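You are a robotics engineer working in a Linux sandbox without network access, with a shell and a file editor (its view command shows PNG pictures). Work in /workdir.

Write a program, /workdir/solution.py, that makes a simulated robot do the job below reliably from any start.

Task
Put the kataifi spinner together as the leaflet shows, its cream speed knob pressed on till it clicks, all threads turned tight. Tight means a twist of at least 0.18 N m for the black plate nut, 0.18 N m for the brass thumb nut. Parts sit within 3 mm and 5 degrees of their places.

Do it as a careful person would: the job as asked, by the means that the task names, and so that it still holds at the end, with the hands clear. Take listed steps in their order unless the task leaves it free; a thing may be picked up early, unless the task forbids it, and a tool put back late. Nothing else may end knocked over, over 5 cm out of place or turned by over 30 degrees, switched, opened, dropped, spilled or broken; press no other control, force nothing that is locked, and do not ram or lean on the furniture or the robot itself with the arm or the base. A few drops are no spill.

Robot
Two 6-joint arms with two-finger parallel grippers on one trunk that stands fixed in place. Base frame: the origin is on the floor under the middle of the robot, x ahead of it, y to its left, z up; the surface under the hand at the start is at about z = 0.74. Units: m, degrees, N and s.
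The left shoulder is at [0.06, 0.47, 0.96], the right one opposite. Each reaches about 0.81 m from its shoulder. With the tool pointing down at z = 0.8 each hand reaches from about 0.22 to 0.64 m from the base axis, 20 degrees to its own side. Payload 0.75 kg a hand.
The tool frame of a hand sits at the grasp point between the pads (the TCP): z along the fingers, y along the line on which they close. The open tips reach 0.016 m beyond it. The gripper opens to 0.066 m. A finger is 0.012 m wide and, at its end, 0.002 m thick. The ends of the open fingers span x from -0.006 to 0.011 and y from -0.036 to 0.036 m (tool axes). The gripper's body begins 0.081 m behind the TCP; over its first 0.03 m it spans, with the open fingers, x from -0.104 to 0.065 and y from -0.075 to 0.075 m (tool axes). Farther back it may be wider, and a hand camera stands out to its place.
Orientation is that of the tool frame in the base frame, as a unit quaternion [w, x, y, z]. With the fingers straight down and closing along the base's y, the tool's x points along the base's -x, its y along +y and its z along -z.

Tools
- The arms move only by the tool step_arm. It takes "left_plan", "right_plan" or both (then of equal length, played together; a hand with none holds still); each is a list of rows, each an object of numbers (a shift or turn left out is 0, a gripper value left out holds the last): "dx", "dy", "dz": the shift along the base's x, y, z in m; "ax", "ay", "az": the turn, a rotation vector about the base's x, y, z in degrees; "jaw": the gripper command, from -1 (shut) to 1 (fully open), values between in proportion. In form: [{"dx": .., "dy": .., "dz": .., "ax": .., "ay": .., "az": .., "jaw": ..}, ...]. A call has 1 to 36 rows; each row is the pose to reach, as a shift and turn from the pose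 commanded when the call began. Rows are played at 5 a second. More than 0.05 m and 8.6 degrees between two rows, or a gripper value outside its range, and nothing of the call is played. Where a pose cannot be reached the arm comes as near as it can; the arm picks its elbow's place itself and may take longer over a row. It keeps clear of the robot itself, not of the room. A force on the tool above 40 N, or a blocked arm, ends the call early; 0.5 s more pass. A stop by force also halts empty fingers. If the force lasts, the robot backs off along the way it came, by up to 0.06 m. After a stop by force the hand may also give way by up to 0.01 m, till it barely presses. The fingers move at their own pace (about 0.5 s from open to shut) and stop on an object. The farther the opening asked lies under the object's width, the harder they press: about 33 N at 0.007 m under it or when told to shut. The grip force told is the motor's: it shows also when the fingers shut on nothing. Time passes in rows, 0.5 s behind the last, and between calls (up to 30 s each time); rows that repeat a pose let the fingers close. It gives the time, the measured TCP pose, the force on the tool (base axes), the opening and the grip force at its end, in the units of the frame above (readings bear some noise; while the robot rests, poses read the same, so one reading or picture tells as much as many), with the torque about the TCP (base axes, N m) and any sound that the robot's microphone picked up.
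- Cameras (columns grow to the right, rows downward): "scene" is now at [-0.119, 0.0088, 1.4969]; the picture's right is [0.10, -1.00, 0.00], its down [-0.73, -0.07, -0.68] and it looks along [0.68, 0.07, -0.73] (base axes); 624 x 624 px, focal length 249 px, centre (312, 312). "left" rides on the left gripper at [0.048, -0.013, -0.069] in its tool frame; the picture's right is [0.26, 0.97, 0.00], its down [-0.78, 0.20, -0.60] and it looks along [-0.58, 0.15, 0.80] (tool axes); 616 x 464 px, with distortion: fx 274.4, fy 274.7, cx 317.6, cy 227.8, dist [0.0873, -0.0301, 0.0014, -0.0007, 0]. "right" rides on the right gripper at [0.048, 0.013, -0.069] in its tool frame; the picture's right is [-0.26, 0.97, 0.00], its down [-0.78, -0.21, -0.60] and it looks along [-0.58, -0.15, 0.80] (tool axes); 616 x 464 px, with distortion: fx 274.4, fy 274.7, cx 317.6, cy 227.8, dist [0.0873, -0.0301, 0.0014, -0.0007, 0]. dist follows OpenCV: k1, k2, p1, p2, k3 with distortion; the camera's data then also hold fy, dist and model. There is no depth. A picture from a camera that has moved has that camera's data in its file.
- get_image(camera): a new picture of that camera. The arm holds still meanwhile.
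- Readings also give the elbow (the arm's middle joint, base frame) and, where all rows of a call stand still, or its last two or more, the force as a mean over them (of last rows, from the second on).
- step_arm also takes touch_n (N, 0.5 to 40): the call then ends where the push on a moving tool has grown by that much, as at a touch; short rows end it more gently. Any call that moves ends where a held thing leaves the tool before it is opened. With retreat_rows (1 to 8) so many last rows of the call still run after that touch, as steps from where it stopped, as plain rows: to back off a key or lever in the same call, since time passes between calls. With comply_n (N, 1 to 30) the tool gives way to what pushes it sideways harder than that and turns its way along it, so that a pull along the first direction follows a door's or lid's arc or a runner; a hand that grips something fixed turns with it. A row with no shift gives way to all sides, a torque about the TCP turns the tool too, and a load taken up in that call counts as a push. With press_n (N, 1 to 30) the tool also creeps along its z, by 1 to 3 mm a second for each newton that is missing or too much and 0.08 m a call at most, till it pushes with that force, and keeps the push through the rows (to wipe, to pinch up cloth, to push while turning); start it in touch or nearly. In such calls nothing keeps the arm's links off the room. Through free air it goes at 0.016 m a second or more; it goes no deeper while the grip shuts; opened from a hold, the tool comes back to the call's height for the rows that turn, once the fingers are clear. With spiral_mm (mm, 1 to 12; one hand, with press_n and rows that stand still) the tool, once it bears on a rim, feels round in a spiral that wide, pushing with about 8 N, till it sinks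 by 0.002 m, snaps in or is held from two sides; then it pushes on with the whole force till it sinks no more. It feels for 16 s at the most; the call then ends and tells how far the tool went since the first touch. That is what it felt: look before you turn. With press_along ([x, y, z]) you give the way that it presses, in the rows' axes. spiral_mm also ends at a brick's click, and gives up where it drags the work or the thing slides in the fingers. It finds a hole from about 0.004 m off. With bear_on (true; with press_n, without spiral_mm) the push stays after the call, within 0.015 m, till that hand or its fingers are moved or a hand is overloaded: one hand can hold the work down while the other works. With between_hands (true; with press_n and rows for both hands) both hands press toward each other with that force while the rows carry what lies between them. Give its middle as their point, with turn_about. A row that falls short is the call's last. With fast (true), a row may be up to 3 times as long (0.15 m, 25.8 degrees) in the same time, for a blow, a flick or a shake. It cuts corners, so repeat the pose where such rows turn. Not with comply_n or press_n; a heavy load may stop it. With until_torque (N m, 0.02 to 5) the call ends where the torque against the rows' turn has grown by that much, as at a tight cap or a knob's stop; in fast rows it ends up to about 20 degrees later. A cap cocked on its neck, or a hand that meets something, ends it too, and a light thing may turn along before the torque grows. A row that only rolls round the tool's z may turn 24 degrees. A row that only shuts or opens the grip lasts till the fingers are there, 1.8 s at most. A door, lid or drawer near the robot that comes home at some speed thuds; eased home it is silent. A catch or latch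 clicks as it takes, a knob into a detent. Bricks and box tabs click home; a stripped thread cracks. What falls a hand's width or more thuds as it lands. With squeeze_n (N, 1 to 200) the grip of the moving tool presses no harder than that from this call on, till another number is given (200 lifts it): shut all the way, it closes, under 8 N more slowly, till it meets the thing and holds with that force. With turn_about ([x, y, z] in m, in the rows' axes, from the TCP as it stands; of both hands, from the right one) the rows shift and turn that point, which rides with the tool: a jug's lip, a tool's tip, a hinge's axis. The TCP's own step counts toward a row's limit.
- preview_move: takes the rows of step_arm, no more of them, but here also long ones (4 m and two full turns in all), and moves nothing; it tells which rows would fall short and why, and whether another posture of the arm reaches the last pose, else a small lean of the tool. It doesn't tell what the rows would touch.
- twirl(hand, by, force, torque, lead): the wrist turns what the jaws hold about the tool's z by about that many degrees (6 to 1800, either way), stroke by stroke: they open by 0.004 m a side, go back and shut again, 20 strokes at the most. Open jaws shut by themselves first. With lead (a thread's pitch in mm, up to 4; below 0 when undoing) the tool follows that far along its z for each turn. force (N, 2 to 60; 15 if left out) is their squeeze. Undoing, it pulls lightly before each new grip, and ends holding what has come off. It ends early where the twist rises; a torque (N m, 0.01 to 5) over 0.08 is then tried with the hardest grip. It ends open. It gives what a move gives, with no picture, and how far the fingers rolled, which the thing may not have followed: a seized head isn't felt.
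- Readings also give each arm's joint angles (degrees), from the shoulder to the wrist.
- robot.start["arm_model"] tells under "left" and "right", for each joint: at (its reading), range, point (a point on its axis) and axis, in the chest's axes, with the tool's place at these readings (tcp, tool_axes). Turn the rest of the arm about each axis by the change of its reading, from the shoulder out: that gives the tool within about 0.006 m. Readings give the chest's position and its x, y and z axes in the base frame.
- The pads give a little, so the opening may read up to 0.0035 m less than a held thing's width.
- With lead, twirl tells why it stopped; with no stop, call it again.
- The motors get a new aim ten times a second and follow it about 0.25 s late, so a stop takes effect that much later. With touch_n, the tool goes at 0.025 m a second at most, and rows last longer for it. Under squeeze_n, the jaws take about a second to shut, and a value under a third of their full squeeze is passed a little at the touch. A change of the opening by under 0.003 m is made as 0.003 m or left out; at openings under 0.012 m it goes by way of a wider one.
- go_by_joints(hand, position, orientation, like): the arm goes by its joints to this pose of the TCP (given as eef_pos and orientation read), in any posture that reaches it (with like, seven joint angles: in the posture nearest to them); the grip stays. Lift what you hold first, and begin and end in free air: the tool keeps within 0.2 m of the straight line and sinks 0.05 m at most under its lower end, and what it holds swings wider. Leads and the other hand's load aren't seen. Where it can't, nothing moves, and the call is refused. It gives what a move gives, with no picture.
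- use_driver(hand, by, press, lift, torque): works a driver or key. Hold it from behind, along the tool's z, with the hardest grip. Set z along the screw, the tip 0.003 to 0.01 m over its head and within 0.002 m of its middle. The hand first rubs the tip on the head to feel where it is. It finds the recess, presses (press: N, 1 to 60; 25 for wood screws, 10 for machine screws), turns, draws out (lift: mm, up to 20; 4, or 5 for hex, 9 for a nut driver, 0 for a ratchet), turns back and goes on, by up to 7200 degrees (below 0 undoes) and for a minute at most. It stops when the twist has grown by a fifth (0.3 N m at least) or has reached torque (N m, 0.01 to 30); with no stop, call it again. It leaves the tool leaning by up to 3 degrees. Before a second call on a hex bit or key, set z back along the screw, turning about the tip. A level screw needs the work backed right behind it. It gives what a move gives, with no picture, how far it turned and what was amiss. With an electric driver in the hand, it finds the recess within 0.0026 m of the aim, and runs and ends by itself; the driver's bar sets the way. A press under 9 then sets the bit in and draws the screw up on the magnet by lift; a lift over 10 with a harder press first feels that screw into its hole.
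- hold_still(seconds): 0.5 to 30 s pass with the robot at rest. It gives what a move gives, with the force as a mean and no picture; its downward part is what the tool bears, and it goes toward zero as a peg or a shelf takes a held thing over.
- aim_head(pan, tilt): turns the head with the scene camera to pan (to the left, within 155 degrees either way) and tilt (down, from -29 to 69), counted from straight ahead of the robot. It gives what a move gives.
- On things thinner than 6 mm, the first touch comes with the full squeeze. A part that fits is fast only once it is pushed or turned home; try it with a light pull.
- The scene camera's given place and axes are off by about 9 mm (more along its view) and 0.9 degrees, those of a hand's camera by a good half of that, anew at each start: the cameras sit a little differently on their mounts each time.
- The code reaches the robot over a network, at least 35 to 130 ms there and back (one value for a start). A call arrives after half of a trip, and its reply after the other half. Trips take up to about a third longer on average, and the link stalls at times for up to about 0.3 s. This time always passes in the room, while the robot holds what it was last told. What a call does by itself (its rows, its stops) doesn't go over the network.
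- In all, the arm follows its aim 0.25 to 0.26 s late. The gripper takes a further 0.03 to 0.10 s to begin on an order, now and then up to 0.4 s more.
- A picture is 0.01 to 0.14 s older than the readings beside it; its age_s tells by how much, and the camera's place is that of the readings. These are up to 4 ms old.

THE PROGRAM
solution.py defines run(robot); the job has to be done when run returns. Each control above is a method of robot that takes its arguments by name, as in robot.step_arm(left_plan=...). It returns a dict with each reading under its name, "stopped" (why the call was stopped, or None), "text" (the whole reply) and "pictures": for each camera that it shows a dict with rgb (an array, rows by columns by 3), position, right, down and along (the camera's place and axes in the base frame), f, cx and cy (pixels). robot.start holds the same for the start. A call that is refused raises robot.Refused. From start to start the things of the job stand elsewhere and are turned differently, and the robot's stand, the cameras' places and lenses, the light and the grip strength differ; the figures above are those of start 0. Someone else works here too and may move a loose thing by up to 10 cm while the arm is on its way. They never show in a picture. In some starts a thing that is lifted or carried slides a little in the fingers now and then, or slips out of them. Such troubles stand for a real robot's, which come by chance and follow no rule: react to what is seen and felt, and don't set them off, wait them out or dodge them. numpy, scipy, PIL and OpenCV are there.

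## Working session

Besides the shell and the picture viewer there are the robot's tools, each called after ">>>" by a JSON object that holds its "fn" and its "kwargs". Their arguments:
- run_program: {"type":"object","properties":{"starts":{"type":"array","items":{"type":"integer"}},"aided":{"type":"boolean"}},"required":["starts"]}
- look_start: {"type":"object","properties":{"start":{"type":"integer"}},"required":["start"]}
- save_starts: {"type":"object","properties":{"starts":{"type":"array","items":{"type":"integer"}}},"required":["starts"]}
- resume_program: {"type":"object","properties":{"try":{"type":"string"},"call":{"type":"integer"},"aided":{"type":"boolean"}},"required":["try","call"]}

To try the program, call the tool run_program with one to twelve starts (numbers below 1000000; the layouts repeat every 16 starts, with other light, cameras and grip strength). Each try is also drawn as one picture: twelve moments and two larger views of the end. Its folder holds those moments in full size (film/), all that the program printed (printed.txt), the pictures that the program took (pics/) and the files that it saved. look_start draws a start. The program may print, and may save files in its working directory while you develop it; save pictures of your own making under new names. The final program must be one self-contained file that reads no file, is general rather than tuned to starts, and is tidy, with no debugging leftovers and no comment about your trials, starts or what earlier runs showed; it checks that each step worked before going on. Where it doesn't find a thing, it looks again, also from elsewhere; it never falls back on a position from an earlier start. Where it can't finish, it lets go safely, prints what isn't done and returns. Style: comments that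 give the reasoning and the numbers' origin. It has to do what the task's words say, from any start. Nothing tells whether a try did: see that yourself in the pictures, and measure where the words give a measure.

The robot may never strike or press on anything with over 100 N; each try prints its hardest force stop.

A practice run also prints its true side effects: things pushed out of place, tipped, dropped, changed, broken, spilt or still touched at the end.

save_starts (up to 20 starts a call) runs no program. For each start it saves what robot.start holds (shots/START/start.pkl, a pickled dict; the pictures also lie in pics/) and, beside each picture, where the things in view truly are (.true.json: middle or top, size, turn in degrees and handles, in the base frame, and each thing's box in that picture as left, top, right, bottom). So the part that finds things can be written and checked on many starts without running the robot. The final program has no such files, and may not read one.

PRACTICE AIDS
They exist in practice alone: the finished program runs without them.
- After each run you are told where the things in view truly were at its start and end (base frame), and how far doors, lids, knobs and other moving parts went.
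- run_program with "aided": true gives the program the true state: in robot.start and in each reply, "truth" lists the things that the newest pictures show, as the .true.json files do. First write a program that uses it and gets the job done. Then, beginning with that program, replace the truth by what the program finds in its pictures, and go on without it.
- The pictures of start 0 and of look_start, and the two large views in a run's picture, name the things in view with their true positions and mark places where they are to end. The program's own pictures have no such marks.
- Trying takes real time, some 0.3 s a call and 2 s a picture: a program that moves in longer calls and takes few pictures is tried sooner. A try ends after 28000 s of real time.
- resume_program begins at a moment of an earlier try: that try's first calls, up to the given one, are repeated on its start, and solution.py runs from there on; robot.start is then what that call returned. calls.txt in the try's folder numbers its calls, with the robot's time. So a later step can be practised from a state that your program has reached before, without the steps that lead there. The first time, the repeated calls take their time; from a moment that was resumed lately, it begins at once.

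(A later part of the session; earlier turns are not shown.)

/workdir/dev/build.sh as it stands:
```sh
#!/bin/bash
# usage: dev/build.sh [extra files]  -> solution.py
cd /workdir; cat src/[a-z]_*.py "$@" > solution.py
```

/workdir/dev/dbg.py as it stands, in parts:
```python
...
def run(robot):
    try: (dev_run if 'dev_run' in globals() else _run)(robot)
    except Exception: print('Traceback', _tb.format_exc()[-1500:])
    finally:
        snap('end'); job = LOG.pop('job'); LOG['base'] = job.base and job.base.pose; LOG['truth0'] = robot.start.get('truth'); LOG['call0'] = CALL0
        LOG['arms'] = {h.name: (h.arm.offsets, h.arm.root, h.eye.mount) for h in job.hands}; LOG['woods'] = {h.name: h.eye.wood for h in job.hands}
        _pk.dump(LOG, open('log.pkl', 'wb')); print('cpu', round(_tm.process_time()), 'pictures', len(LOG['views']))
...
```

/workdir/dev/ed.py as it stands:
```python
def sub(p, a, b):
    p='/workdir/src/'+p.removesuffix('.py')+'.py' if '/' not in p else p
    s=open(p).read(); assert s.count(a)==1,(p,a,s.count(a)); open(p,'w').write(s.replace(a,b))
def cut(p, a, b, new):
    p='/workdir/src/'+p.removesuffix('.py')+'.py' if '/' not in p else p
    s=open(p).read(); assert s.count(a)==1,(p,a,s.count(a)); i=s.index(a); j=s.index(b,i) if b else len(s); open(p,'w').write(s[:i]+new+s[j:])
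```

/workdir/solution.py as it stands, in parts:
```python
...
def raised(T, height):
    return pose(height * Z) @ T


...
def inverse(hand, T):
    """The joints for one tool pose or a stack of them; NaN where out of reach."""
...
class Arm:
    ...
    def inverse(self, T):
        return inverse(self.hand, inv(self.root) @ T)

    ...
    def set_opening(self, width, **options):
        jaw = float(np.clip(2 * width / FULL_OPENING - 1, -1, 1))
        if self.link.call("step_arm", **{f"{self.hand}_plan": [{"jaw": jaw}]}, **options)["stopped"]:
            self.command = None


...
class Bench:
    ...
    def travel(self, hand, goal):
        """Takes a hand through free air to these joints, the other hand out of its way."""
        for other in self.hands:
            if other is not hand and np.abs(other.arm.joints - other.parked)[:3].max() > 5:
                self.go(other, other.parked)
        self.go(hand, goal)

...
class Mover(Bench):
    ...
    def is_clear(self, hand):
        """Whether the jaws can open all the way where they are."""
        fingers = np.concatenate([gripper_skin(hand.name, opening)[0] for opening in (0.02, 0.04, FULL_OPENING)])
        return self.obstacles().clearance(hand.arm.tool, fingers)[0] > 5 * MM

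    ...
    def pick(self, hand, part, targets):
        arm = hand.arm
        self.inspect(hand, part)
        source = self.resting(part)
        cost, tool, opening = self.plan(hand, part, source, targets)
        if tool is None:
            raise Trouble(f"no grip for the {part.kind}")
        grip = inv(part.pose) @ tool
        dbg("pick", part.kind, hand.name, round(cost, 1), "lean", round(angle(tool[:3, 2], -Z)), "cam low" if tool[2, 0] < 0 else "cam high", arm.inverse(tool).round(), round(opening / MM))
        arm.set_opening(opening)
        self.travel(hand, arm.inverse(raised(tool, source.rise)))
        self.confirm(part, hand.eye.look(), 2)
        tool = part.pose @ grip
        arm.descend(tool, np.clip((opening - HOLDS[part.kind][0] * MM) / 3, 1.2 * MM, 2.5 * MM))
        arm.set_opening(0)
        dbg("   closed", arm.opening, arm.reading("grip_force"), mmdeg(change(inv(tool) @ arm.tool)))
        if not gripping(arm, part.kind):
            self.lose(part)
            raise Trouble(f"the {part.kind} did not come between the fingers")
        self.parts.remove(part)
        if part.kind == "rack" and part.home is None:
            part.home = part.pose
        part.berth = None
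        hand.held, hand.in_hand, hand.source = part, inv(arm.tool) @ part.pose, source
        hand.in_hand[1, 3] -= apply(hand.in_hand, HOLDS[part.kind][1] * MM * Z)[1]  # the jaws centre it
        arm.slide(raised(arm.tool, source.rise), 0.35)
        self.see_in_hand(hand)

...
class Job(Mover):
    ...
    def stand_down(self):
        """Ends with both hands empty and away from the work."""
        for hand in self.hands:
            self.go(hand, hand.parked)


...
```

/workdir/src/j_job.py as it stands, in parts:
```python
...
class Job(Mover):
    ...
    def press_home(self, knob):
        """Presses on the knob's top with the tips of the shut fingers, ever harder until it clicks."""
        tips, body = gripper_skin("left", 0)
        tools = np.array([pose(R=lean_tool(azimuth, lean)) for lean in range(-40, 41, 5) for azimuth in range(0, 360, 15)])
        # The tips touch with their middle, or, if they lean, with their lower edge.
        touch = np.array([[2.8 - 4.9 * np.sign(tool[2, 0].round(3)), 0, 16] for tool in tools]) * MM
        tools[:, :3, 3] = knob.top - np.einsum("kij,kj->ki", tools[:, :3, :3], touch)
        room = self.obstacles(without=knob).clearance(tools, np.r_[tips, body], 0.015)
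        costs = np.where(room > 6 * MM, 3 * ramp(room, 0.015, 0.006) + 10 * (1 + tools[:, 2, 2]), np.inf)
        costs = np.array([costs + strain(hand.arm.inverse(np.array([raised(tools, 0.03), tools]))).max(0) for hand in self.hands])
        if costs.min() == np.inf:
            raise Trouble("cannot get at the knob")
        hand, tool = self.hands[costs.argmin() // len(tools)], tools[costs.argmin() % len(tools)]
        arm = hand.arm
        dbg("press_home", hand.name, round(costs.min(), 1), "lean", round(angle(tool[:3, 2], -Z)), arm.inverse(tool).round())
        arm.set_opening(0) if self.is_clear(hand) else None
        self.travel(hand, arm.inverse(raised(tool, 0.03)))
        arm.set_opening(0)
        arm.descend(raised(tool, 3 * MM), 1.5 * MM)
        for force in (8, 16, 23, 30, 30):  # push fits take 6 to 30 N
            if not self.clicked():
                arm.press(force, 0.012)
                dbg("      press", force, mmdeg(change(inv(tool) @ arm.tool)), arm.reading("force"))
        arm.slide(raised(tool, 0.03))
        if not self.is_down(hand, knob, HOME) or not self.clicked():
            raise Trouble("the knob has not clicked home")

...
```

```bash
cd /workdir/dev; python - <<'EOF'
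from ed import *
sub('j_job','''        arm.set_opening(0) if self.is_clear(hand) else None
        self.travel(hand, arm.inverse(raised(tool, 0.03)))
        arm.set_opening(0)
''','''        arm.set_opening(0)
        self.travel(hand, arm.inverse(raised(tool, 0.03)))
''')
EOF
cd ..; dev/build.sh dev/dbg.py; python -c "
import ast;ast.parse(open('solution.py').read())"
df -h /workdir | tail -1; du -sh runs
```

```text
/dev/vda        252G  4.2G   77G   6% /
1.5G	runs
```

>>> {"fn": "run_program", "kwargs": {"starts": [32,33,34,35,37,38,39,40,43,44,46,47], "aided": true}}

```text
start 32: the program ran to its end; ended at 2182 s after 1273 calls; force stops 0; side effects: none; picture: runs/024_start32/film.png
truly, at the start (base frame, m): spinner base middle [0.529, 0.078, 0.815], turned -91.0 degrees; black drive hub middle [0.455, 0.285, 0.747], turned -165.0 degrees; copper hot plate middle [0.605, 0.478, 0.751], turned -58.0 degrees; spacer sleeve middle [0.371, 0.412, 0.771], turned 9.0 degrees; spacer sleeve middle [0.315, 0.268, 0.771], turned -144.0 degrees; brass nozzle middle [0.378, 0.272, 0.745], turned -7.0 degrees; brass nozzle middle [0.292, 0.445, 0.746], turned -168.0 degrees; brass nozzle middle [0.38, 0.174, 0.746], turned -171.0 degrees; brass nozzle middle [0.403, 0.348, 0.746], turned -87.0 degrees; brass nozzle middle [0.381, 0.112, 0.746], turned 23.0 degrees; brass nozzle middle [0.287, 0.08, 0.746], turned -125.0 degrees; nozzle bar middle [0.476, -0.137, 0.745], turned -4.0 degrees; white batter hopper middle [0.496, -0.22, 0.768], turned 2.0 degrees; hopper lid middle [0.49, -0.295, 0.754], turned 0.0 degrees; black plate nut middle [0.388, 0.524, 0.749], turned -156.0 degrees; brass thumb nut middle [0.412, -0.373, 0.752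], turned -113.0 degrees
truly, at the end (base frame, m): spinner base middle [0.53, 0.078, 0.815], turned -91.0 degrees; copper hot plate middle [0.53, 0.078, 0.815], turned -88.0 degrees; spacer sleeve middle [0.533, 0.217, 0.821], turned 48.0 degrees; spacer sleeve middle [0.527, -0.063, 0.821], turned -84.0 degrees; nozzle bar middle [0.53, 0.077, 0.857], turned 89.0 degrees; white batter hopper middle [0.531, 0.079, 0.89], turned 89.0 degrees; hopper lid middle [0.53, 0.08, 0.926], turned 89.0 degrees; black plate nut middle [0.53, 0.078, 0.835], turned -115.0 degrees; brass thumb nut middle [0.527, -0.062, 0.888], turned -8.0 degrees; brass thumb nut middle [0.532, 0.218, 0.888], turned -158.0 degrees; cream speed knob middle [0.456, -0.046, 0.802], turned 11.0 degrees; baklava middle [0.432, -0.53, 0.759], turned -86.0 degrees; oblong sweet dish middle [0.47, -0.53, 0.745], turned -90.0 degrees; honey cookie middle [0.508, -0.53, 0.759], turned -93.0 degrees
TROUBLE the hopper is not where it was 
Done: the spinner is put together.
cpu 69 pictures 182

start 33: the program ran to its end; ended at 2325 s after 1356 calls; force stops 0; side effects: none; picture: runs/024_start33/film.png
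truly, at the start (base frame, m): spinner base middle [0.511, 0.095, 0.815], turned -88.0 degrees; black drive hub middle [0.469, 0.396, 0.747], turned 49.0 degrees; copper hot plate middle [0.652, 0.469, 0.751], turned -19.0 degrees; spacer sleeve middle [0.462, 0.568, 0.771], turned 96.0 degrees; spacer sleeve middle [0.396, 0.382, 0.771], turned 42.0 degrees; brass nozzle middle [0.353, 0.224, 0.745], turned 75.0 degrees; brass nozzle middle [0.318, 0.364, 0.746], turned 18.0 degrees; brass nozzle middle [0.285, -0.06, 0.746], turned 70.0 degrees; brass nozzle middle [0.378, -0.016, 0.746], turned -38.0 degrees; brass nozzle middle [0.38, 0.302, 0.745], turned -39.0 degrees; brass nozzle middle [0.305, 0.286, 0.746], turned 67.0 degrees; nozzle bar middle [0.444, -0.134, 0.745], turned -2.0 degrees; white batter hopper middle [0.576, -0.213, 0.768], turned -1.0 degrees; hopper lid middle [0.539, -0.348, 0.754], turned -175.0 degrees; black plate nut middle [0.337, 0.434, 0.749], turned 152.0 degrees; brass thumb nut middle [0.336, -0.204, 0.752], turned -68.0 degrees
truly, at the end (base frame, m): spinner base middle [0.51, 0.095, 0.815], turned -88.0 degrees; copper hot plate middle [0.511, 0.094, 0.815], turned -89.0 degrees; spacer sleeve middle [0.515, -0.045, 0.821], turned 134.0 degrees; spacer sleeve middle [0.506, 0.235, 0.821], turned 55.0 degrees; nozzle bar middle [0.511, 0.095, 0.857], turned 92.0 degrees; white batter hopper middle [0.51, 0.095, 0.89], turned 92.0 degrees; hopper lid middle [0.51, 0.095, 0.926], turned -88.0 degrees; black plate nut middle [0.51, 0.095, 0.835], turned -163.0 degrees; brass thumb nut middle [0.505, 0.235, 0.888], turned 176.0 degrees; brass thumb nut middle [0.515, -0.045, 0.888], turned 62.0 degrees; cream speed knob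 middle [0.442, -0.032, 0.802], turned -133.0 degrees; baklava middle [0.432, -0.53, 0.759], turned -86.0 degrees; oblong sweet dish middle [0.47, -0.53, 0.745], turned -90.0 degrees; honey cookie middle [0.508, -0.53, 0.759], turned -93.0 degrees
TROUBLE the hub is not where it was 
Done: the spinner is put together.
cpu 63 pictures 174

start 34: the program ran to its end; ended at 2294 s after 1286 calls; force stops 0; side effects: none; picture: runs/024_start34/film.png
truly, at the start (base frame, m): spinner base middle [0.505, 0.1, 0.815], turned -90.0 degrees; black drive hub middle [0.349, 0.382, 0.747], turned 36.0 degrees; copper hot plate middle [0.576, 0.459, 0.751], turned -83.0 degrees; spacer sleeve middle [0.358, 0.544, 0.771], turned 164.0 degrees; spacer sleeve middle [0.394, 0.458, 0.771], turned -107.0 degrees; brass nozzle middle [0.362, 0.294, 0.745], turned 146.0 degrees; brass nozzle middle [0.437, 0.311, 0.746], turned -106.0 degrees; brass nozzle middle [0.318, -0.225, 0.746], turned 127.0 degrees; brass nozzle middle [0.324, -0.04, 0.746], turned 127.0 degrees; brass nozzle middle [0.293, 0.166, 0.745], turned 1.0 degrees; brass nozzle middle [0.275, 0.05, 0.745], turned -98.0 degrees; nozzle bar middle [0.49, -0.12, 0.745], turned 2.0 degrees; white batter hopper middle [0.54, -0.203, 0.768], turned 0.0 degrees; hopper lid middle [0.523, -0.289, 0.754], turned -4.0 degrees; black plate nut middle [0.378, 0.605, 0.749], turned -128.0 degrees; brass thumb nut middle [0.329, -0.399, 0.752], turned 102.0 degrees
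truly, at the end (base frame, m): spinner base middle [0.505, 0.1, 0.815], turned -90.0 degrees; copper hot plate middle [0.506, 0.1, 0.815], turned -90.0 degrees; spacer sleeve middle [0.506, -0.04, 0.821], turned 163.0 degrees; spacer sleeve middle [0.505, 0.24, 0.821], turned -128.0 degrees; nozzle bar middle [0.506, 0.1, 0.857], turned 90.0 degrees; white batter hopper middle [0.506, 0.101, 0.89], turned 90.0 degrees; hopper lid middle [0.505, 0.1, 0.926], turned 90.0 degrees; black plate nut middle [0.505, 0.1, 0.835], turned -78.0 degrees; brass thumb nut middle [0.505, 0.24, 0.888], turned 103.0 degrees; brass thumb nut middle [0.506, -0.04, 0.888], turned -178.0 degrees; cream speed knob middle [0.434, -0.025, 0.802], turned -118.0 degrees; baklava middle [0.432, -0.53, 0.759], turned -86.0 degrees; oblong sweet dish middle [0.47, -0.53, 0.745], turned -90.0 degrees; honey cookie middle [0.508, -0.53, 0.759], turned -93.0 degrees
Done: the spinner is put together.
cpu 71 pictures 171

start 35: the program ran to its end; ended at 1034 s after 700 calls; force stops 0; side effects: none; picture: runs/024_start35/film.png
truly, at the start (base frame, m): spinner base middle [0.527, -0.105, 0.815], turned -87.0 degrees; black drive hub middle [0.323, 0.102, 0.747], turned -71.0 degrees; copper hot plate middle [0.531, 0.204, 0.751], turned -86.0 degrees; spacer sleeve middle [0.345, 0.333, 0.771], turned 178.0 degrees; spacer sleeve middle [0.304, 0.355, 0.771], turned -99.0 degrees; brass nozzle middle [0.351, 0.239, 0.745], turned -3.0 degrees; brass nozzle middle [0.3, -0.04, 0.746], turned 6.0 degrees; brass nozzle middle [0.301, 0.044, 0.746], turned 126.0 degrees; brass nozzle middle [0.286, -0.141, 0.745], turned -95.0 degrees; brass nozzle middle [0.298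, -0.331, 0.745], turned -71.0 degrees; brass nozzle middle [0.311, -0.244, 0.746], turned -73.0 degrees; nozzle bar middle [0.495, -0.325, 0.745], turned 0.0 degrees; white batter hopper middle [0.613, -0.391, 0.768], turned 1.0 degrees; hopper lid middle [0.631, -0.563, 0.754], turned -37.0 degrees; black plate nut middle [0.299, 0.174, 0.749], turned 100.0 degrees; brass thumb nut middle [0.349, -0.61, 0.752], turned -86.0 degrees
truly, at the end (base frame, m): spinner base middle [0.527, -0.105, 0.815], turned -87.0 degrees; black drive hub middle [0.527, -0.105, 0.797], turned -87.0 degrees; copper hot plate middle [0.379, -0.054, 0.797], turned -89.0 degrees; spacer sleeve middle [0.345, 0.333, 0.771], turned 178.0 degrees; spacer sleeve middle [0.304, 0.355, 0.771], turned -99.0 degrees; brass nozzle middle [0.351, 0.239, 0.745], turned -3.0 degrees; brass nozzle middle [0.301, 0.044, 0.746], turned 126.0 degrees; brass nozzle middle [0.286, -0.141, 0.745], turned -95.0 degrees; brass nozzle middle [0.298, -0.331, 0.745], turned -71.0 degrees; brass nozzle middle [0.311, -0.244, 0.746], turned -73.0 degrees; nozzle bar middle [0.495, -0.325, 0.745], turned 0.0 degrees; white batter hopper middle [0.613, -0.391, 0.768], turned 1.0 degrees; hopper lid middle [0.631, -0.563, 0.754], turned -37.0 degrees; black plate nut middle [0.299, 0.174, 0.749], turned 100.0 degrees; brass thumb nut middle [0.349, -0.61, 0.752], turned -86.0 degrees; brass thumb nut middle [0.351, -0.44, 0.752], turned 171.0 degrees
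TROUBLE the plate is not where it was 
TROUBLE cannot find the plate 
TROUBLE cannot find the plate 
TROUBLE cannot find the plate 
Not done: plate, plate nut, sleeve, bar, nozzle, hopper, thumb nut, lid, knob (cannot find the plate).
cpu 74 pictures 211

start 37: the program ran to its end; ended at 3193 s after 1864 calls; force stops 0; side effects: ks rack was pushed out of place; picture: runs/024_start37/film.png
truly, at the start (base frame, m): spinner base middle [0.48, -0.021, 0.815], turned 86.0 degrees; black drive hub middle [0.296, 0.182, 0.747], turned -111.0 degrees; copper hot plate middle [0.553, 0.318, 0.751], turned 56.0 degrees; spacer sleeve middle [0.304, 0.363, 0.771], turned -85.0 degrees; spacer sleeve middle [0.374, 0.309, 0.771], turned -141.0 degrees; brass nozzle middle [0.335, -0.126, 0.745], turned -165.0 degrees; brass nozzle middle [0.318, -0.175, 0.746], turned 86.0 degrees; brass nozzle middle [0.259, 0.113, 0.746], turned 131.0 degrees; brass nozzle middle [0.364, -0.009, 0.745], turned 175.0 degrees; brass nozzle middle [0.334, 0.025, 0.745], turned 133.0 degrees; brass nozzle middle [0.249, -0.002, 0.746], turned 176.0 degrees; nozzle bar middle [0.445, -0.275, 0.745], turned 0.0 degrees; white batter hopper middle [0.464, -0.34, 0.768], turned 2.0 degrees; hopper lid middle [0.48, -0.479, 0.754], turned 171.0 degrees; black plate nut middle [0.262, 0.293, 0.749], turned -60.0 degrees; brass thumb nut middle [0.315, -0.437, 0.752], turned -124.0 degrees
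truly, at the end (base frame, m): spinner base middle [0.48, -0.021, 0.815], turned 86.0 degrees; copper hot plate middle [0.48, -0.022, 0.815], turned -4.0 degrees; spacer sleeve middle [0.471, -0.16, 0.821], turned -4.0 degrees; spacer sleeve middle [0.489, 0.119, 0.821], turned -11.0 degrees; brass nozzle middle [0.475, -0.083, 0.852], turned -53.0 degrees; brass nozzle middle [0.474, -0.107, 0.852], turned 172.0 degrees; brass nozzle middle [0.483, 0.04, 0.852], turned 84.0 degrees; brass nozzle middle [0.351, 0.0, 0.745], turned 114.0 degrees; brass nozzle middle [0.484, 0.064, 0.852], turned 47.0 degrees; brass nozzle middle [0.477, -0.057, 0.852], turned 23.0 degrees; nozzle bar middle [0.48, -0.021, 0.857], turned 86.0 degrees; white batter hopper middle [0.622, -0.36, 0.768], turned -6.0 degrees; hopper lid middle [0.48, -0.479, 0.754], turned 171.0 degrees; black plate nut middle [0.48, -0.021, 0.835], turned 97.0 degrees; brass thumb nut middle [0.315, -0.437, 0.752], turned -124.0 degrees; brass thumb nut middle [0.27, -0.362, 0.752], turned 70.0 degrees
Not done: nozzle, hopper, thumb nut, lid, knob (getting nowhere with the nozzle).
cpu 257 pictures 335

start 38: the program ran to its end; ended at 2277 s after 1308 calls; force stops 0; side effects: none; picture: runs/024_start38/film.png
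truly, at the start (base frame, m): spinner base middle [0.52, -0.14, 0.815], turned -94.0 degrees; black drive hub middle [0.568, 0.075, 0.747], turned 114.0 degrees; copper hot plate middle [0.602, 0.24, 0.751], turned -91.0 degrees; spacer sleeve middle [0.451, 0.219, 0.771], turned 132.0 degrees; spacer sleeve middle [0.452, 0.083, 0.771], turned -32.0 degrees; brass nozzle middle [0.389, 0.175, 0.745], turned -159.0 degrees; brass nozzle middle [0.447, 0.151, 0.746], turned -26.0 degrees; brass nozzle middle [0.282, -0.092, 0.746], turned 50.0 degrees; brass nozzle middle [0.37, -0.212, 0.745], turned 171.0 degrees; brass nozzle middle [0.306, -0.311, 0.745], turned -163.0 degrees; brass nozzle middle [0.329, 0.026, 0.746], turned -99.0 degrees; nozzle bar middle [0.495, -0.375, 0.745], turned 0.0 degrees; white batter hopper middle [0.506, -0.454, 0.768], turned -2.0 degrees; hopper lid middle [0.556, -0.603, 0.754], turned -44.0 degrees; black plate nut middle [0.388, 0.272, 0.749], turned -33.0 degrees; brass thumb nut middle [0.352, -0.579, 0.752], turned 9.0 degrees
truly, at the end (base frame, m): spinner base middle [0.52, -0.14, 0.815], turned -94.0 degrees; copper hot plate middle [0.52, -0.14, 0.815], turned -3.0 degrees; spacer sleeve middle [0.532, -0.001, 0.821], turned -148.0 degrees; spacer sleeve middle [0.51, -0.28, 0.821], turned -111.0 degrees; nozzle bar middle [0.521, -0.14, 0.857], turned 86.0 degrees; white batter hopper middle [0.521, -0.141, 0.89], turned 86.0 degrees; hopper lid middle [0.52, -0.142, 0.926], turned 85.0 degrees; brass thumb nut middle [0.51, -0.28, 0.888], turned 112.0 degrees; brass thumb nut middle [0.531, -0.001, 0.888], turned -118.0 degrees; cream speed knob middle [0.439, -0.26, 0.802], turned 158.0 degrees; baked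 kataifi shrimp middle [0.478, 0.658, 0.758], turned -94.0 degrees; baked kataifi shrimp middle [0.534, 0.658, 0.758], turned -87.0 degrees; baked kataifi shrimp middle [0.476, 0.754, 0.758], turned -85.0 degrees; baklava middle [0.432, -0.78, 0.759], turned -86.0 degrees; aluminium oven tray middle [0.535, 0.705, 0.746], turned -90.0 degrees; oblong sweet dish middle [0.47, -0.78, 0.745], turned -90.0 degrees
TROUBLE the thumb nut is not where it was 
Done: the spinner is put together.
cpu 91 pictures 175

start 39: the program ran to its end; ended at 2323 s after 1394 calls; force stops 0; side effects: none; picture: runs/024_start39/film.png
truly, at the start (base frame, m): spinner base middle [0.51, -0.124, 0.815], turned -90.0 degrees; black drive hub middle [0.372, 0.126, 0.747], turned -56.0 degrees; copper hot plate middle [0.566, 0.262, 0.751], turned -70.0 degrees; spacer sleeve middle [0.374, 0.312, 0.771], turned -118.0 degrees; spacer sleeve middle [0.378, 0.402, 0.771], turned -127.0 degrees; brass nozzle middle [0.393, 0.045, 0.746], turned 129.0 degrees; brass nozzle middle [0.295, 0.155, 0.746], turned 83.0 degrees; brass nozzle middle [0.293, 0.084, 0.746], turned -123.0 degrees; brass nozzle middle [0.374, -0.187, 0.746], turned 174.0 degrees; brass nozzle middle [0.284, -0.021, 0.745], turned 104.0 degrees; brass nozzle middle [0.32, -0.403, 0.746], turned 116.0 degrees; nozzle bar middle [0.495, -0.325, 0.745], turned 0.0 degrees; white batter hopper middle [0.519, -0.392, 0.768], turned 1.0 degrees; hopper lid middle [0.564, -0.551, 0.754], turned 83.0 degrees; black plate nut middle [0.337, 0.217, 0.749], turned -100.0 degrees; brass thumb nut middle [0.479, -0.478, 0.752], turned -36.0 degrees
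truly, at the end (base frame, m): spinner base middle [0.509, -0.124, 0.815], turned -90.0 degrees; copper hot plate middle [0.51, -0.124, 0.815], turned -180.0 degrees; spacer sleeve middle [0.51, -0.264, 0.821], turned -124.0 degrees; spacer sleeve middle [0.509, 0.015, 0.821], turned -72.0 degrees; nozzle bar middle [0.51, -0.124, 0.857], turned 90.0 degrees; white batter hopper middle [0.509, -0.124, 0.89], turned 90.0 degrees; hopper lid middle [0.51, -0.125, 0.926], turned -90.0 degrees; black plate nut middle [0.509, -0.124, 0.835], turned 137.0 degrees; brass thumb nut middle [0.51, -0.264, 0.888], turned -39.0 degrees; brass thumb nut middle [0.509, 0.016, 0.888], turned 129.0 degrees; cream speed knob middle [0.438, -0.249, 0.802], turned 121.0 degrees; baklava middle [0.432, -0.73, 0.759], turned -86.0 degrees; baked kataifi shrimp middle [0.478, 0.708, 0.758], turned -94.0 degrees; oblong sweet dish middle [0.47, -0.73, 0.745], turned -90.0 degrees; honey cookie middle [0.508, -0.73, 0.759], turned -93.0 degrees; baked kataifi shrimp middle [0.534, 0.708, 0.758], turned -87.0 degrees
TROUBLE the hub is not where it was 
Done: the spinner is put together.
cpu 105 pictures 206

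start 40: the program ran to its end; ended at 916 s after 585 calls; force stops 0; side effects: none; picture: runs/024_start40/film.png
truly, at the start (base frame, m): spinner base middle [0.507, 0.074, 0.815], turned -89.0 degrees; black drive hub middle [0.435, 0.38, 0.747], turned -68.0 degrees; copper hot plate middle [0.637, 0.469, 0.751], turned -168.0 degrees; spacer sleeve middle [0.437, 0.516, 0.771], turned 5.0 degrees; spacer sleeve middle [0.348, 0.501, 0.771], turned 66.0 degrees; brass nozzle middle [0.285, 0.464, 0.746], turned 78.0 degrees; brass nozzle middle [0.352, 0.212, 0.746], turned 56.0 degrees; brass nozzle middle [0.454, 0.278, 0.746], turned -74.0 degrees; brass nozzle middle [0.644, 0.275, 0.745], turned 91.0 degrees; brass nozzle middle [0.294, 0.281, 0.745], turned 115.0 degrees; brass nozzle middle [0.298, 0.131, 0.768], turned -175.0 degrees; nozzle bar middle [0.495, -0.125, 0.745], turned 0.0 degrees; white batter hopper middle [0.515, -0.207, 0.768], turned -5.0 degrees; hopper lid middle [0.523, -0.296, 0.754], turned -1.0 degrees; black plate nut middle [0.303, 0.345, 0.749], turned 109.0 degrees; brass thumb nut middle [0.301, -0.162, 0.752], turned 150.0 degrees
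truly, at the end (base frame, m): spinner base middle [0.507, 0.074, 0.815], turned -89.0 degrees; copper hot plate middle [0.507, 0.073, 0.815], turned -178.0 degrees; spacer sleeve middle [0.503, 0.214, 0.821], turned 2.0 degrees; spacer sleeve middle [0.51, -0.066, 0.821], turned 77.0 degrees; brass nozzle middle [0.285, 0.464, 0.746], turned 78.0 degrees; brass nozzle middle [0.352, 0.212, 0.746], turned 56.0 degrees; brass nozzle middle [0.454, 0.278, 0.746], turned -74.0 degrees; brass nozzle middle [0.644, 0.275, 0.745], turned 91.0 degrees; brass nozzle middle [0.294, 0.281, 0.745], turned 115.0 degrees; nozzle bar middle [0.497, -0.168, 0.745], turned 6.0 degrees; white batter hopper middle [0.442, 0.025, 0.837], turned 92.0 degrees; hopper lid middle [0.523, -0.296, 0.754], turned -1.0 degrees; black plate nut middle [0.507, 0.074, 0.835], turned -51.0 degrees; brass thumb nut middle [0.49, -0.406, 0.752], turned 123.0 degrees; brass thumb nut middle [0.591, -0.382, 0.752], turned -132.0 degrees; cream speed knob middle [0.35, -0.287, 0.75], turned 75.0 degrees
TROUBLE found no way to move the bar 
TROUBLE found no way to move the bar 
TROUBLE found no way to move the bar 
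TROUBLE found no way to move the bar 
TROUBLE found no way to move the bar 
TROUBLE found no way to move the bar 
TROUBLE found no way to move the bar 
TROUBLE found no way to move the bar 
TROUBLE found no way to move the bar 
TROUBLE found no way to move the bar 
TROUBLE found no way to move the bar 
Not done: bar, nozzle, hopper, thumb nut, lid, knob (found no way to move the bar).
cpu 42 pictures 108

start 43: the program ran to its end; ended at 2176 s after 1221 calls; force stops 0; side effects: none; picture: runs/024_start43/film.png
truly, at the start (base frame, m): spinner base middle [0.528, -0.111, 0.815], turned -92.0 degrees; black drive hub middle [0.337, 0.098, 0.747], turned -133.0 degrees; copper hot plate middle [0.588, 0.275, 0.751], turned -131.0 degrees; spacer sleeve middle [0.3, 0.375, 0.771], turned 117.0 degrees; spacer sleeve middle [0.351, 0.202, 0.771], turned -161.0 degrees; brass nozzle middle [0.374, -0.09, 0.746], turned 176.0 degrees; brass nozzle middle [0.282, -0.307, 0.746], turned -34.0 degrees; brass nozzle middle [0.289, -0.169, 0.746], turned 162.0 degrees; brass nozzle middle [0.342, 0.04, 0.745], turned -87.0 degrees; brass nozzle middle [0.379, -0.142, 0.746], turned -4.0 degrees; brass nozzle middle [0.293, -0.359, 0.746], turned 78.0 degrees; nozzle bar middle [0.495, -0.325, 0.745], turned 0.0 degrees; white batter hopper middle [0.51, -0.42, 0.768], turned -1.0 degrees; hopper lid middle [0.489, -0.495, 0.754], turned -2.0 degrees; black plate nut middle [0.395, 0.255, 0.749], turned 88.0 degrees; brass thumb nut middle [0.518, -0.563, 0.752], turned 143.0 degrees
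truly, at the end (base frame, m): spinner base middle [0.528, -0.111, 0.815], turned -92.0 degrees; copper hot plate middle [0.528, -0.111, 0.815], turned -178.0 degrees; spacer sleeve middle [0.525, -0.251, 0.821], turned 131.0 degrees; spacer sleeve middle [0.532, 0.029, 0.821], turned -64.0 degrees; nozzle bar middle [0.529, -0.112, 0.857], turned 88.0 degrees; white batter hopper middle [0.529, -0.11, 0.89], turned 88.0 degrees; hopper lid middle [0.529, -0.11, 0.926], turned -92.0 degrees; brass thumb nut middle [0.524, -0.251, 0.888], turned 129.0 degrees; brass thumb nut middle [0.532, 0.029, 0.888], turned -111.0 degrees; cream speed knob middle [0.453, -0.234, 0.802], turned -64.0 degrees; baklava middle [0.432, -0.73, 0.759], turned -86.0 degrees; baked kataifi shrimp middle [0.478, 0.708, 0.758], turned -94.0 degrees; oblong sweet dish middle [0.47, -0.73, 0.745], turned -90.0 degrees; honey cookie middle [0.508, -0.73, 0.759], turned -93.0 degrees; baked kataifi shrimp middle [0.534, 0.708, 0.758], turned -87.0 degrees; baked kataifi shrimp middle [0.476, 0.804, 0.758], turned -85.0 degrees
TROUBLE the knob has not clicked home 
Done: the spinner is put together.
cpu 79 pictures 163

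start 44: the program ran to its end; ended at 2357 s after 1354 calls; force stops 0; side effects: none; picture: runs/024_start44/film.png
truly, at the start (base frame, m): spinner base middle [0.529, -0.113, 0.815], turned -94.0 degrees; black drive hub middle [0.383, 0.161, 0.747], turned -147.0 degrees; copper hot plate middle [0.539, 0.196, 0.751], turned -89.0 degrees; spacer sleeve middle [0.557, 0.36, 0.771], turned 54.0 degrees; spacer sleeve middle [0.417, 0.356, 0.771], turned -48.0 degrees; brass nozzle middle [0.295, 0.194, 0.745], turned 94.0 degrees; brass nozzle middle [0.381, -0.025, 0.745], turned 111.0 degrees; brass nozzle middle [0.335, 0.079, 0.746], turned -42.0 degrees; brass nozzle middle [0.372, -0.135, 0.746], turned -180.0 degrees; brass nozzle middle [0.381, -0.218, 0.745], turned -12.0 degrees; brass nozzle middle [0.327, -0.219, 0.768], turned -86.0 degrees; nozzle bar middle [0.488, -0.33, 0.745], turned 0.0 degrees; white batter hopper middle [0.554, -0.424, 0.768], turned -1.0 degrees; hopper lid middle [0.522, -0.515, 0.754], turned -12.0 degrees; black plate nut middle [0.312, 0.239, 0.749], turned -135.0 degrees; brass thumb nut middle [0.373, -0.573, 0.752], turned -58.0 degrees
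truly, at the end (base frame, m): spinner base middle [0.529, -0.113, 0.815], turned -94.0 degrees; copper hot plate middle [0.529, -0.113, 0.815], turned -94.0 degrees; spacer sleeve middle [0.539, 0.026, 0.821], turned 62.0 degrees; spacer sleeve middle [0.52, -0.252, 0.821], turned -34.0 degrees; nozzle bar middle [0.529, -0.113, 0.857], turned 86.0 degrees; white batter hopper middle [0.529, -0.113, 0.89], turned 86.0 degrees; hopper lid middle [0.528, -0.114, 0.926], turned 86.0 degrees; black plate nut middle [0.529, -0.113, 0.835], turned -96.0 degrees; brass thumb nut middle [0.519, -0.253, 0.888], turned -161.0 degrees; brass thumb nut middle [0.538, 0.026, 0.888], turned -130.0 degrees; cream speed knob middle [0.449, -0.233, 0.802], turned -86.0 degrees; baklava middle [0.432, -0.73, 0.759], turned -86.0 degrees; baked kataifi shrimp middle [0.478, 0.708, 0.758], turned -94.0 degrees; oblong sweet dish middle [0.47, -0.73, 0.745], turned -90.0 degrees; honey cookie middle [0.508, -0.73, 0.759], turned -93.0 degrees; baked kataifi shrimp middle [0.534, 0.708, 0.758], turned -87.0 degrees
Done: the spinner is put together.
cpu 84 pictures 174

start 46: the program ran to its end; ended at 2243 s after 1342 calls; force stops 0; side effects: none; picture: runs/024_start46/film.png
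truly, at the start (base frame, m): spinner base middle [0.505, 0.05, 0.815], turned -90.0 degrees; black drive hub middle [0.383, 0.297, 0.747], turned -13.0 degrees; copper hot plate middle [0.538, 0.39, 0.751], turned -85.0 degrees; spacer sleeve middle [0.357, 0.406, 0.771], turned -164.0 degrees; spacer sleeve middle [0.344, 0.209, 0.771], turned 161.0 degrees; brass nozzle middle [0.374, -0.106, 0.746], turned 156.0 degrees; brass nozzle middle [0.405, -0.133, 0.746], turned 99.0 degrees; brass nozzle middle [0.29, 0.043, 0.746], turned 10.0 degrees; brass nozzle middle [0.363, 0.146, 0.768], turned 75.0 degrees; brass nozzle middle [0.309, 0.367, 0.745], turned 89.0 degrees; brass nozzle middle [0.366, -0.002, 0.746], turned 179.0 degrees; nozzle bar middle [0.495, -0.175, 0.745], turned 0.0 degrees; white batter hopper middle [0.515, -0.26, 0.768], turned 0.0 degrees; hopper lid middle [0.554, -0.386, 0.754], turned -30.0 degrees; black plate nut middle [0.384, 0.499, 0.749], turned 164.0 degrees; brass thumb nut middle [0.303, -0.105, 0.752], turned -74.0 degrees
truly, at the end (base frame, m): spinner base middle [0.505, 0.05, 0.815], turned -90.0 degrees; copper hot plate middle [0.505, 0.05, 0.815], turned 178.0 degrees; spacer sleeve middle [0.504, -0.09, 0.821], turned 64.0 degrees; spacer sleeve middle [0.505, 0.19, 0.821], turned -150.0 degrees; brass nozzle middle [0.505, 0.135, 0.852], turned -16.0 degrees; nozzle bar middle [0.505, 0.05, 0.857], turned 90.0 degrees; white batter hopper middle [0.505, 0.051, 0.89], turned 90.0 degrees; hopper lid middle [0.504, 0.051, 0.926], turned 90.0 degrees; black plate nut middle [0.505, 0.05, 0.835], turned -153.0 degrees; brass thumb nut middle [0.505, 0.19, 0.888], turned -135.0 degrees; brass thumb nut middle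 [0.504, -0.09, 0.888], turned 22.0 degrees; cream speed knob middle [0.432, -0.075, 0.802], turned -32.0 degrees; baklava middle [0.432, -0.58, 0.759], turned -86.0 degrees; oblong sweet dish middle [0.47, -0.58, 0.745], turned -90.0 degrees; honey cookie middle [0.508, -0.58, 0.759], turned -93.0 degrees
TROUBLE the knob has not clicked home 
TROUBLE the knob has not clicked home 
TROUBLE the knob has not clicked home 
TROUBLE the knob has not clicked home 
TROUBLE the knob has not clicked home 
Done: the spinner is put together.
cpu 83 pictures 173

start 47: the program ran to its end; ended at 2305 s after 1306 calls; force stops 0; side effects: none; picture: runs/024_start47/film.png
truly, at the start (base frame, m): spinner base middle [0.532, 0.004, 0.815], turned 91.0 degrees; black drive hub middle [0.39, 0.217, 0.747], turned -31.0 degrees; copper hot plate middle [0.587, 0.388, 0.751], turned 150.0 degrees; spacer sleeve middle [0.446, 0.216, 0.771], turned -1.0 degrees; spacer sleeve middle [0.317, 0.33, 0.771], turned -1.0 degrees; brass nozzle middle [0.384, 0.028, 0.745], turned -5.0 degrees; brass nozzle middle [0.385, -0.043, 0.746], turned 8.0 degrees; brass nozzle middle [0.304, -0.288, 0.746], turned 99.0 degrees; brass nozzle middle [0.38, 0.145, 0.745], turned 112.0 degrees; brass nozzle middle [0.303, 0.18, 0.745], turned -89.0 degrees; brass nozzle middle [0.387, -0.395, 0.746], turned 119.0 degrees; nozzle bar middle [0.481, -0.217, 0.745], turned -1.0 degrees; white batter hopper middle [0.56, -0.3, 0.768], turned 6.0 degrees; hopper lid middle [0.609, -0.446, 0.754], turned -167.0 degrees; black plate nut middle [0.309, 0.236, 0.749], turned -59.0 degrees; brass thumb nut middle [0.382, -0.161, 0.752], turned 70.0 degrees
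truly, at the end (base frame, m): spinner base middle [0.533, 0.004, 0.815], turned 92.0 degrees; copper hot plate middle [0.533, 0.004, 0.815], turned 180.0 degrees; spacer sleeve middle [0.536, -0.136, 0.821], turned 130.0 degrees; spacer sleeve middle [0.53, 0.144, 0.821], turned 121.0 degrees; nozzle bar middle [0.533, 0.003, 0.857], turned 91.0 degrees; white batter hopper middle [0.533, 0.005, 0.89], turned 92.0 degrees; hopper lid middle [0.534, -0.009, 0.929], turned -88.0 degrees; black plate nut middle [0.533, 0.004, 0.835], turned -144.0 degrees; brass thumb nut middle [0.536, -0.136, 0.888], turned 137.0 degrees; brass thumb nut middle [0.529, 0.144, 0.888], turned -112.0 degrees; cream speed knob middle [0.601, 0.131, 0.802], turned -125.0 degrees; baklava middle [0.432, -0.63, 0.759], turned -86.0 degrees; oblong sweet dish middle [0.47, -0.63, 0.745], turned -90.0 degrees; honey cookie middle [0.508, -0.63, 0.759], turned -93.0 degrees; baked kataifi shrimp middle [0.478, 0.808, 0.758], turned -94.0 degrees
TROUBLE the thumb nut is not where it was 
Done: the spinner is put together.
cpu 68 pictures 172
```

```bash
cd /workdir; tail -12 runs/024_start47/dbg.txt | cut -c1-10 >/dev/null; grep -n "choose lid" -A32 runs/024_start47/dbg.txt | cut -c1-220 | head -44
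```

```text
419:choose lid 6.6 ('right', 'lid', 'direct')
420-   confirm 151 (0.95, 69, array([-0.5, -0.2, -0.7, -0. , -0.1,  0. ]))
421-pick lid right 6.6 lean 50 cam low [  -2.   39.  110.  147.   21. -159.] 30
422-   confirm 152 (1.0, 52, array([ 2.2, -0.3, -0.4,  0.2,  0.1, -0. ]))
423-   closed 0.0132 32.4 [-1.3 -0.1  0.6 -0.  -0.5  0.2]
424-   in hand 153 0.79 19 [-0.2 -0.3 -0.8  0.4 -0.5  0.1]
425-   in hand 154 0.88 23 [ 0.7  0.3  6.  -0.2  0.1 -0.1]
426-   base 154 1.0 3 [ 0.5  0.   0.1  0.  -0.  -0.1]
427-== over lid call 1187 t 2125.0 view 155
428-      at [-0.7  0.2  7.5  0.3  0.1 -0.2] [21.1, 13.5, -0.5]
429-      at [ 2.4 -0.4  3.  -0.8 -1.5 -0.3] [10.9, 6.2, 4.9]
430-   in hand 155 0.76 22 [-3.3  0.1  4.3 -0.3  3.4 -0. ]
431-      at [ 6.4 -0.3  2.8 -0.7  1.8 -0.1] [10.9, 6.2, 4.9]
432-   in hand 156 0.75 21 [ 0.4  0.1 -0.5 -0.1 -0.  -0.1]
433-   base 156 0.67 3 [ 0.7  0.   0.2  0.  -0.  -0.1]
434-== over lid call 1201 t 2139.4 view 157
435-      at [ 0.  -0.   8.1  0.   0.1  0. ] [-2.4, -0.8, 2.0]
436-      at [ 1.7 -0.4  5.3 -0.2 -0.6 -0.1] [3.0, 2.0, 5.4]
437-   >> 1203 2158.4 step_arm the right tool went since the first touch: [0.0003, -0.0033, -0.0029]
438-      at [-0.9 -0.4  2.8 -0.1 -1.9  0.4] [-13.1, -8.5, 6.4]
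439-      at [-0.5 -1.1  2.8 -0.3 -1.9 -0. ] [1.1, 0.2, 5.3]
440-   in hand 157 0.57 17 [-0.2  0.  -0.3  0.2  2.   0.2]
441-      at [-1.5 -1.1  2.9 -0.2  0.1 -0.3] [1.1, 0.2, 5.3]
442-== after lid call 1208 t 2163.7 view 158
443-   base 158 0.88 33 [ 0.2  0.5  0.4  0.  -0.   0. ]
444-   SEAT lid 158 0.58 41 [-0.7 -0.8  2.5  0.4  2.   0. ] TRUE(-13,-1,175.0) tilt 2 yaw -180 base [0.533, 0.004],92.0
445-   base 159 0.83 36 [-0.5  0.5  0.4  0.  -0.   0.1]
446-   BASE MOVED
447-   SEAT lid 159 0.52 41 [-0.6 -1.1  0.8  0.5  1.8  0.1] TRUE(-13,-1,175.0) tilt 2 yaw -180 base [0.533, 0.004],92.0
448-== after lid call 1215 t 2172.0 view 160
449-choose knob 13.2 ('right', 'knob', 'aside')
450-   confirm 160 (0.7, 23, array([ 0.5,  0.2,  0.4,  0. , -0. ,  0. ]))
451-pick knob right 0.7 lean 20 cam low [  39.   31.  111.   32.   39. -106.] 47
```

```bash
cd /workdir; grep -n "choose plate" -A28 runs/024_start35/dbg.txt | cut -c1-200 | head -44; echo; grep -n "choose plate " -A26 runs/024_start44/dbg.txt | cut -c1-200 | sed -n 1,36p
```

```text
20:choose plate 8.1 ('left', 'plate', 'aside')
21-   confirm 53 (0.75, 76, array([-0.9, -0.1, -0. ,  0.1, -0.2,  1.9]))
22-   confirm 53 (0.75, 75, array([-0. ,  0. ,  0. ,  0.1, -0.1,  0.7]))
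23-pick plate left 1.7 lean 20 cam low [-26.  43.  84. -17.  36.  42.] 49
24-   confirm 54 (0.75, 51, array([ 0.6, -0.2,  0.2,  0.1, -0.1, -0.8]))
25-   closed 0.0313 33.1 [-1.5  1.1 -0.6 -0.3 -0.4  0.2]
26-   in hand 55 0.93 41 [ 0.8 -0.1 -2.2  0.6  0.4  0.5]
27-   in hand 56 0.91 40 [ 0.2 -0.  -0.3  0.2  0.1  0.3]
28-== over plate call 209 t 344.4 view 57
29-      at [ 1.9 -1.1  4.8 -0.  -0.   0.1] [-7.9, 15.0, -1.7]
30-      at [ 2.4 -5.4  2.3 -1.  -0.4  0.2] [-5.5, 10.5, 3.4]
31-   in hand 57 0.93 41 [ 0.  -0.   0.   0.1  1.1  0.5]
32-      at [ 2.3 -5.2  2.3 -0.1  0.1 -0.3] [-5.5, 10.5, 3.4]
33-== after plate call 214 t 349.9 view 58
34:choose plate 1.4 ('right', 'plate', 'direct')
35-   confirm 58 (0.14, 12, array([-1.3,  2.9,  0.2,  0.1, -0. ,  0.6]))
36-   LOST plate [ 0.38 -0.05  0.8 ]
37-== trouble call 219 t 361.5 view 59
38-TROUBLE the plate is not where it was 
39-search ['plate'] [ 0.25 -0.19] [0.52 0.09] 8
40-   recheck [60, 61, 62, 63, 64, 65, 66, 67, 68, 69, 70, 72] nozzle 0.0 92
41-   LOST nozzle [ 0.31 -0.05  0.75]
42-   racked [ 0.32 -0.22  0.77] (0.1, 29, array([ 0.2,  0.1, -0. , -0. ,  0. , -0. ]))
43-   racked [ 0.32 -0.22  0.77] (0.1, 30, array([ 0.7, -0.1, -0.1,  0. ,  0. , -0. ]))
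44-   racked [ 0.32 -0.22  0.77] (0.2, 25, array([ 1.9, -0.2, -0.1,  0. ,  0. , -0. ]))
45-   racked [ 0.31 -0.22  0.77] (0.08, 36, array([-0.1, -0.4,  0. ,  0. , -0. , -0. ]))
46-search ['plate', 'nozzle'] [ 0.25 -0.69] [0.73 0.47] 4
47-== after plate call 307 t 452.2 view 88
48-   base 88 0.98 62 [-0.5 -0.  -0.1  0.  -0.   0.1]
49-   SEAT plate 88 0.06 5 [ 0.   0.  12.7 -0.1 -0.1 -0. ] TRUE(-59,-145,46.0) tilt 6 yaw -2 base [0.527, -0.105],-87.0
50-   base 89 0.75 77 [ 0.  -0.1 -0.   0.  -0.  -0. ]
51-   SEAT plate 89 0.17 14 [-0.  -0.1 15.6  0.3 -0.   0. ] TRUE(-59,-145,46.0) tilt 6 yaw -2 base [0.527, -0.105],-87.0
52-   base 90 0.9 82 [-0.1 -0.3 -0.2  0.   0.1 -0.1]
53-   SEAT plate 90 0.12 13 [-0.3  0.  29.4 -0.2  0.2 -0. ] TRUE(-59,-145,46.0) tilt 6 yaw -2 base [0.527, -0.105],-87.0
54-   LOST plate [ 0.53 -0.11  0.82]
55-search ['plate', 'nozzle'] [ 0.25 -0.69] [0.73 0.47] 4
56-search ['plate', 'nozzle'] [ 0.25 -0.69] [0.73 0.47] 8
57-== trouble call 436 t 646.2 view 128
58-TROUBLE cannot find the plate 
59-   base 128 0.86 73 [ 0.2 -0.3  0.3 -0.1 -0.  -0.1]
60-   SEAT plate 128 0.06 5 [ 0.1  0.1 -1.9 -0.1  0.1  0. ] TRUE(-59,-145,46.0) tilt 6 yaw -2 base [0.527, -0.105],-87.0
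61-   base 129 0.71 48 [-0.2 -0.4  0.1  0.   0.  -0.1]
62-   SEAT plate 129 0.17 14 [-0.   0.1 14.4 -0.1 -0.3 -0.1] TRUE(-59,-145,46.0) tilt 6 yaw -2 base [0.527, -0.105],-87.0

36:choose plate 8.6 ('left', 'plate', 'aside')
37-   confirm 41 (0.73, 73, array([-0.5, -0.3,  0.8,  0.2, -0.2, -0.7]))
38-   confirm 41 (0.74, 72, array([ 0. ,  0. ,  0.7,  0.3, -0.2, -0.5]))
39-pick plate left 2.1 lean 25 cam low [-25.  45.  83. -26.  34.  54.] 49
40-   confirm 42 (0.91, 61, array([-0.1,  0.6,  1.1,  0.2, -0. ,  0.1]))
41-   closed 0.0313 25.6 [-0.7 -0.2  0.7  0.1 -0.3  0.1]
42-   in hand 43 0.94 44 [-0.7 -0.  -1.3 -0.1 -0.2  0.3]
43-   in hand 44 0.91 43 [-0.  -0.   0.   0.   0.1  0.1]
44-== over plate call 189 t 324.4 view 45
45-      at [ 0.2  0.   2.6 -0.1 -0.   0. ] [-0.5, 2.9, -1.2]
46-      at [ 1.  -1.   0.2 -0.4 -0.3  0.1] [-5.5, 11.3, 3.3]
47-   in hand 45 0.93 43 [ 0.   0.  -0.  -0.   0.8  0.1]
48-      at [ 1.  -0.8  0.2  0.3 -0.   0.1] [-5.5, 11.3, 3.3]
49-== after plate call 194 t 329.3 view 46
50:choose plate 1.5 ('right', 'plate', 'direct')
51-   confirm 46 (0.66, 59, array([ 2.1, -0.4, -1.4,  0.1,  0.1,  0.2]))
52-   confirm 46 (0.67, 61, array([-0.1,  0. , -1.2,  0. ,  0.1, -0.4]))
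53-pick plate right 1.5 lean 19 cam low [ 55.  36.  90. -13.  38.  23.] 49
54-   confirm 47 (0.86, 55, array([-1.3, -0.4,  0.5, -0.1, -0. , -0.7]))
55-   closed 0.0316 24.9 [ 0.4 -0.   1.   0.   0.1  0. ]
56-   in hand 48 0.91 40 [ 0.1  0.3 -0.9 -0.4  0.2 -0.1]
57-   in hand 49 0.86 38 [ 0.5  0.2 -0.8 -0.3  0.1 -0. ]
58-   base 49 0.0 0 [0. 0. 0. 0. 0. 0.]
59-== over plate call 228 t 373.6 view 50
60-      at [ 0.3  0.5 36.7  0.2 -0.1  0.1] [-1.2, 0.2, -0.1]
61-      at [-0.3  0.6 20.7  0.3 -0.1  0. ] [4.1, 2.7, 3.4]
62-   >> 230 381.3 step_arm the right tool went since the first touch: [-0.0001, -0.0004, -0.0192] | stopped in row 6 (right hand): it sank and bears again, or is held from two sides; the commanded po
63-      at [-0.5  0.4  1.5  0.5 -0.4 -0.2] [-5.6, -5.6, -1.9]
64-      at [-0.3  0.5  1.5  0.6 -0.4 -0.2] [-3.5, -3.9, 4.6]
65-   in hand 50 0.61 23 [-0.2  0.   0.3 -0.3  1.  -1.6]
66-      at [-0.2  0.5  1.3 -0.2  0.3  1.5] [-3.5, -3.9, 4.6]
67-== after plate call 235 t 387.3 view 51
68-   base 51 0.88 74 [ 0.2  0.2 -0.4 -0.1 -0.  -0.1]
69-   SEAT plate 51 0.65 58 [ 0.1  0.1  0.5  0.3 -0.1 -0.1] TRUE(0,0,64.0) tilt 0 yaw 0 base [0.529, -0.113],-94.0
70-== after plate call 239 t 390.6 view 52
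71:choose plate nut 8.4 ('left', 'plate nut', 'aside')
```

```bash
cd /workdir/dev; cat t6.py; export OMP_NUM_THREADS=1; python t6.py 024_start47 153 154 156 159
```

```text
from S import *
import sys
ims=[]
for a in sys.argv[1:]:
    if not a.isdigit(): L=load(a); continue
    i=int(a); v=L['view'](i); im=bright(v).copy(); im[v.blocked>0]=(im[v.blocked>0]*.8+[0,0,50]).astype(np.uint8)
    for n in L['notes']:
        if n[0]==i: draw(im,v,SHAPES[n[1]],inv(v.mount)@n[3])
    cv2.putText(im,str(i),(5,25),0,.8,(255,255,0),2); ims.append(cv2.resize(im,None,fx=.62,fy=.62,interpolation=cv2.INTER_AREA))
while len(ims)%3: ims.append(ims[0]*0)
cv2.imwrite('/workdir/v/a.png',np.vstack([np.hstack(ims[k:k+3]) for k in range(0,len(ims),3)])[...,::-1])
```

View /workdir/dev/v/a.png

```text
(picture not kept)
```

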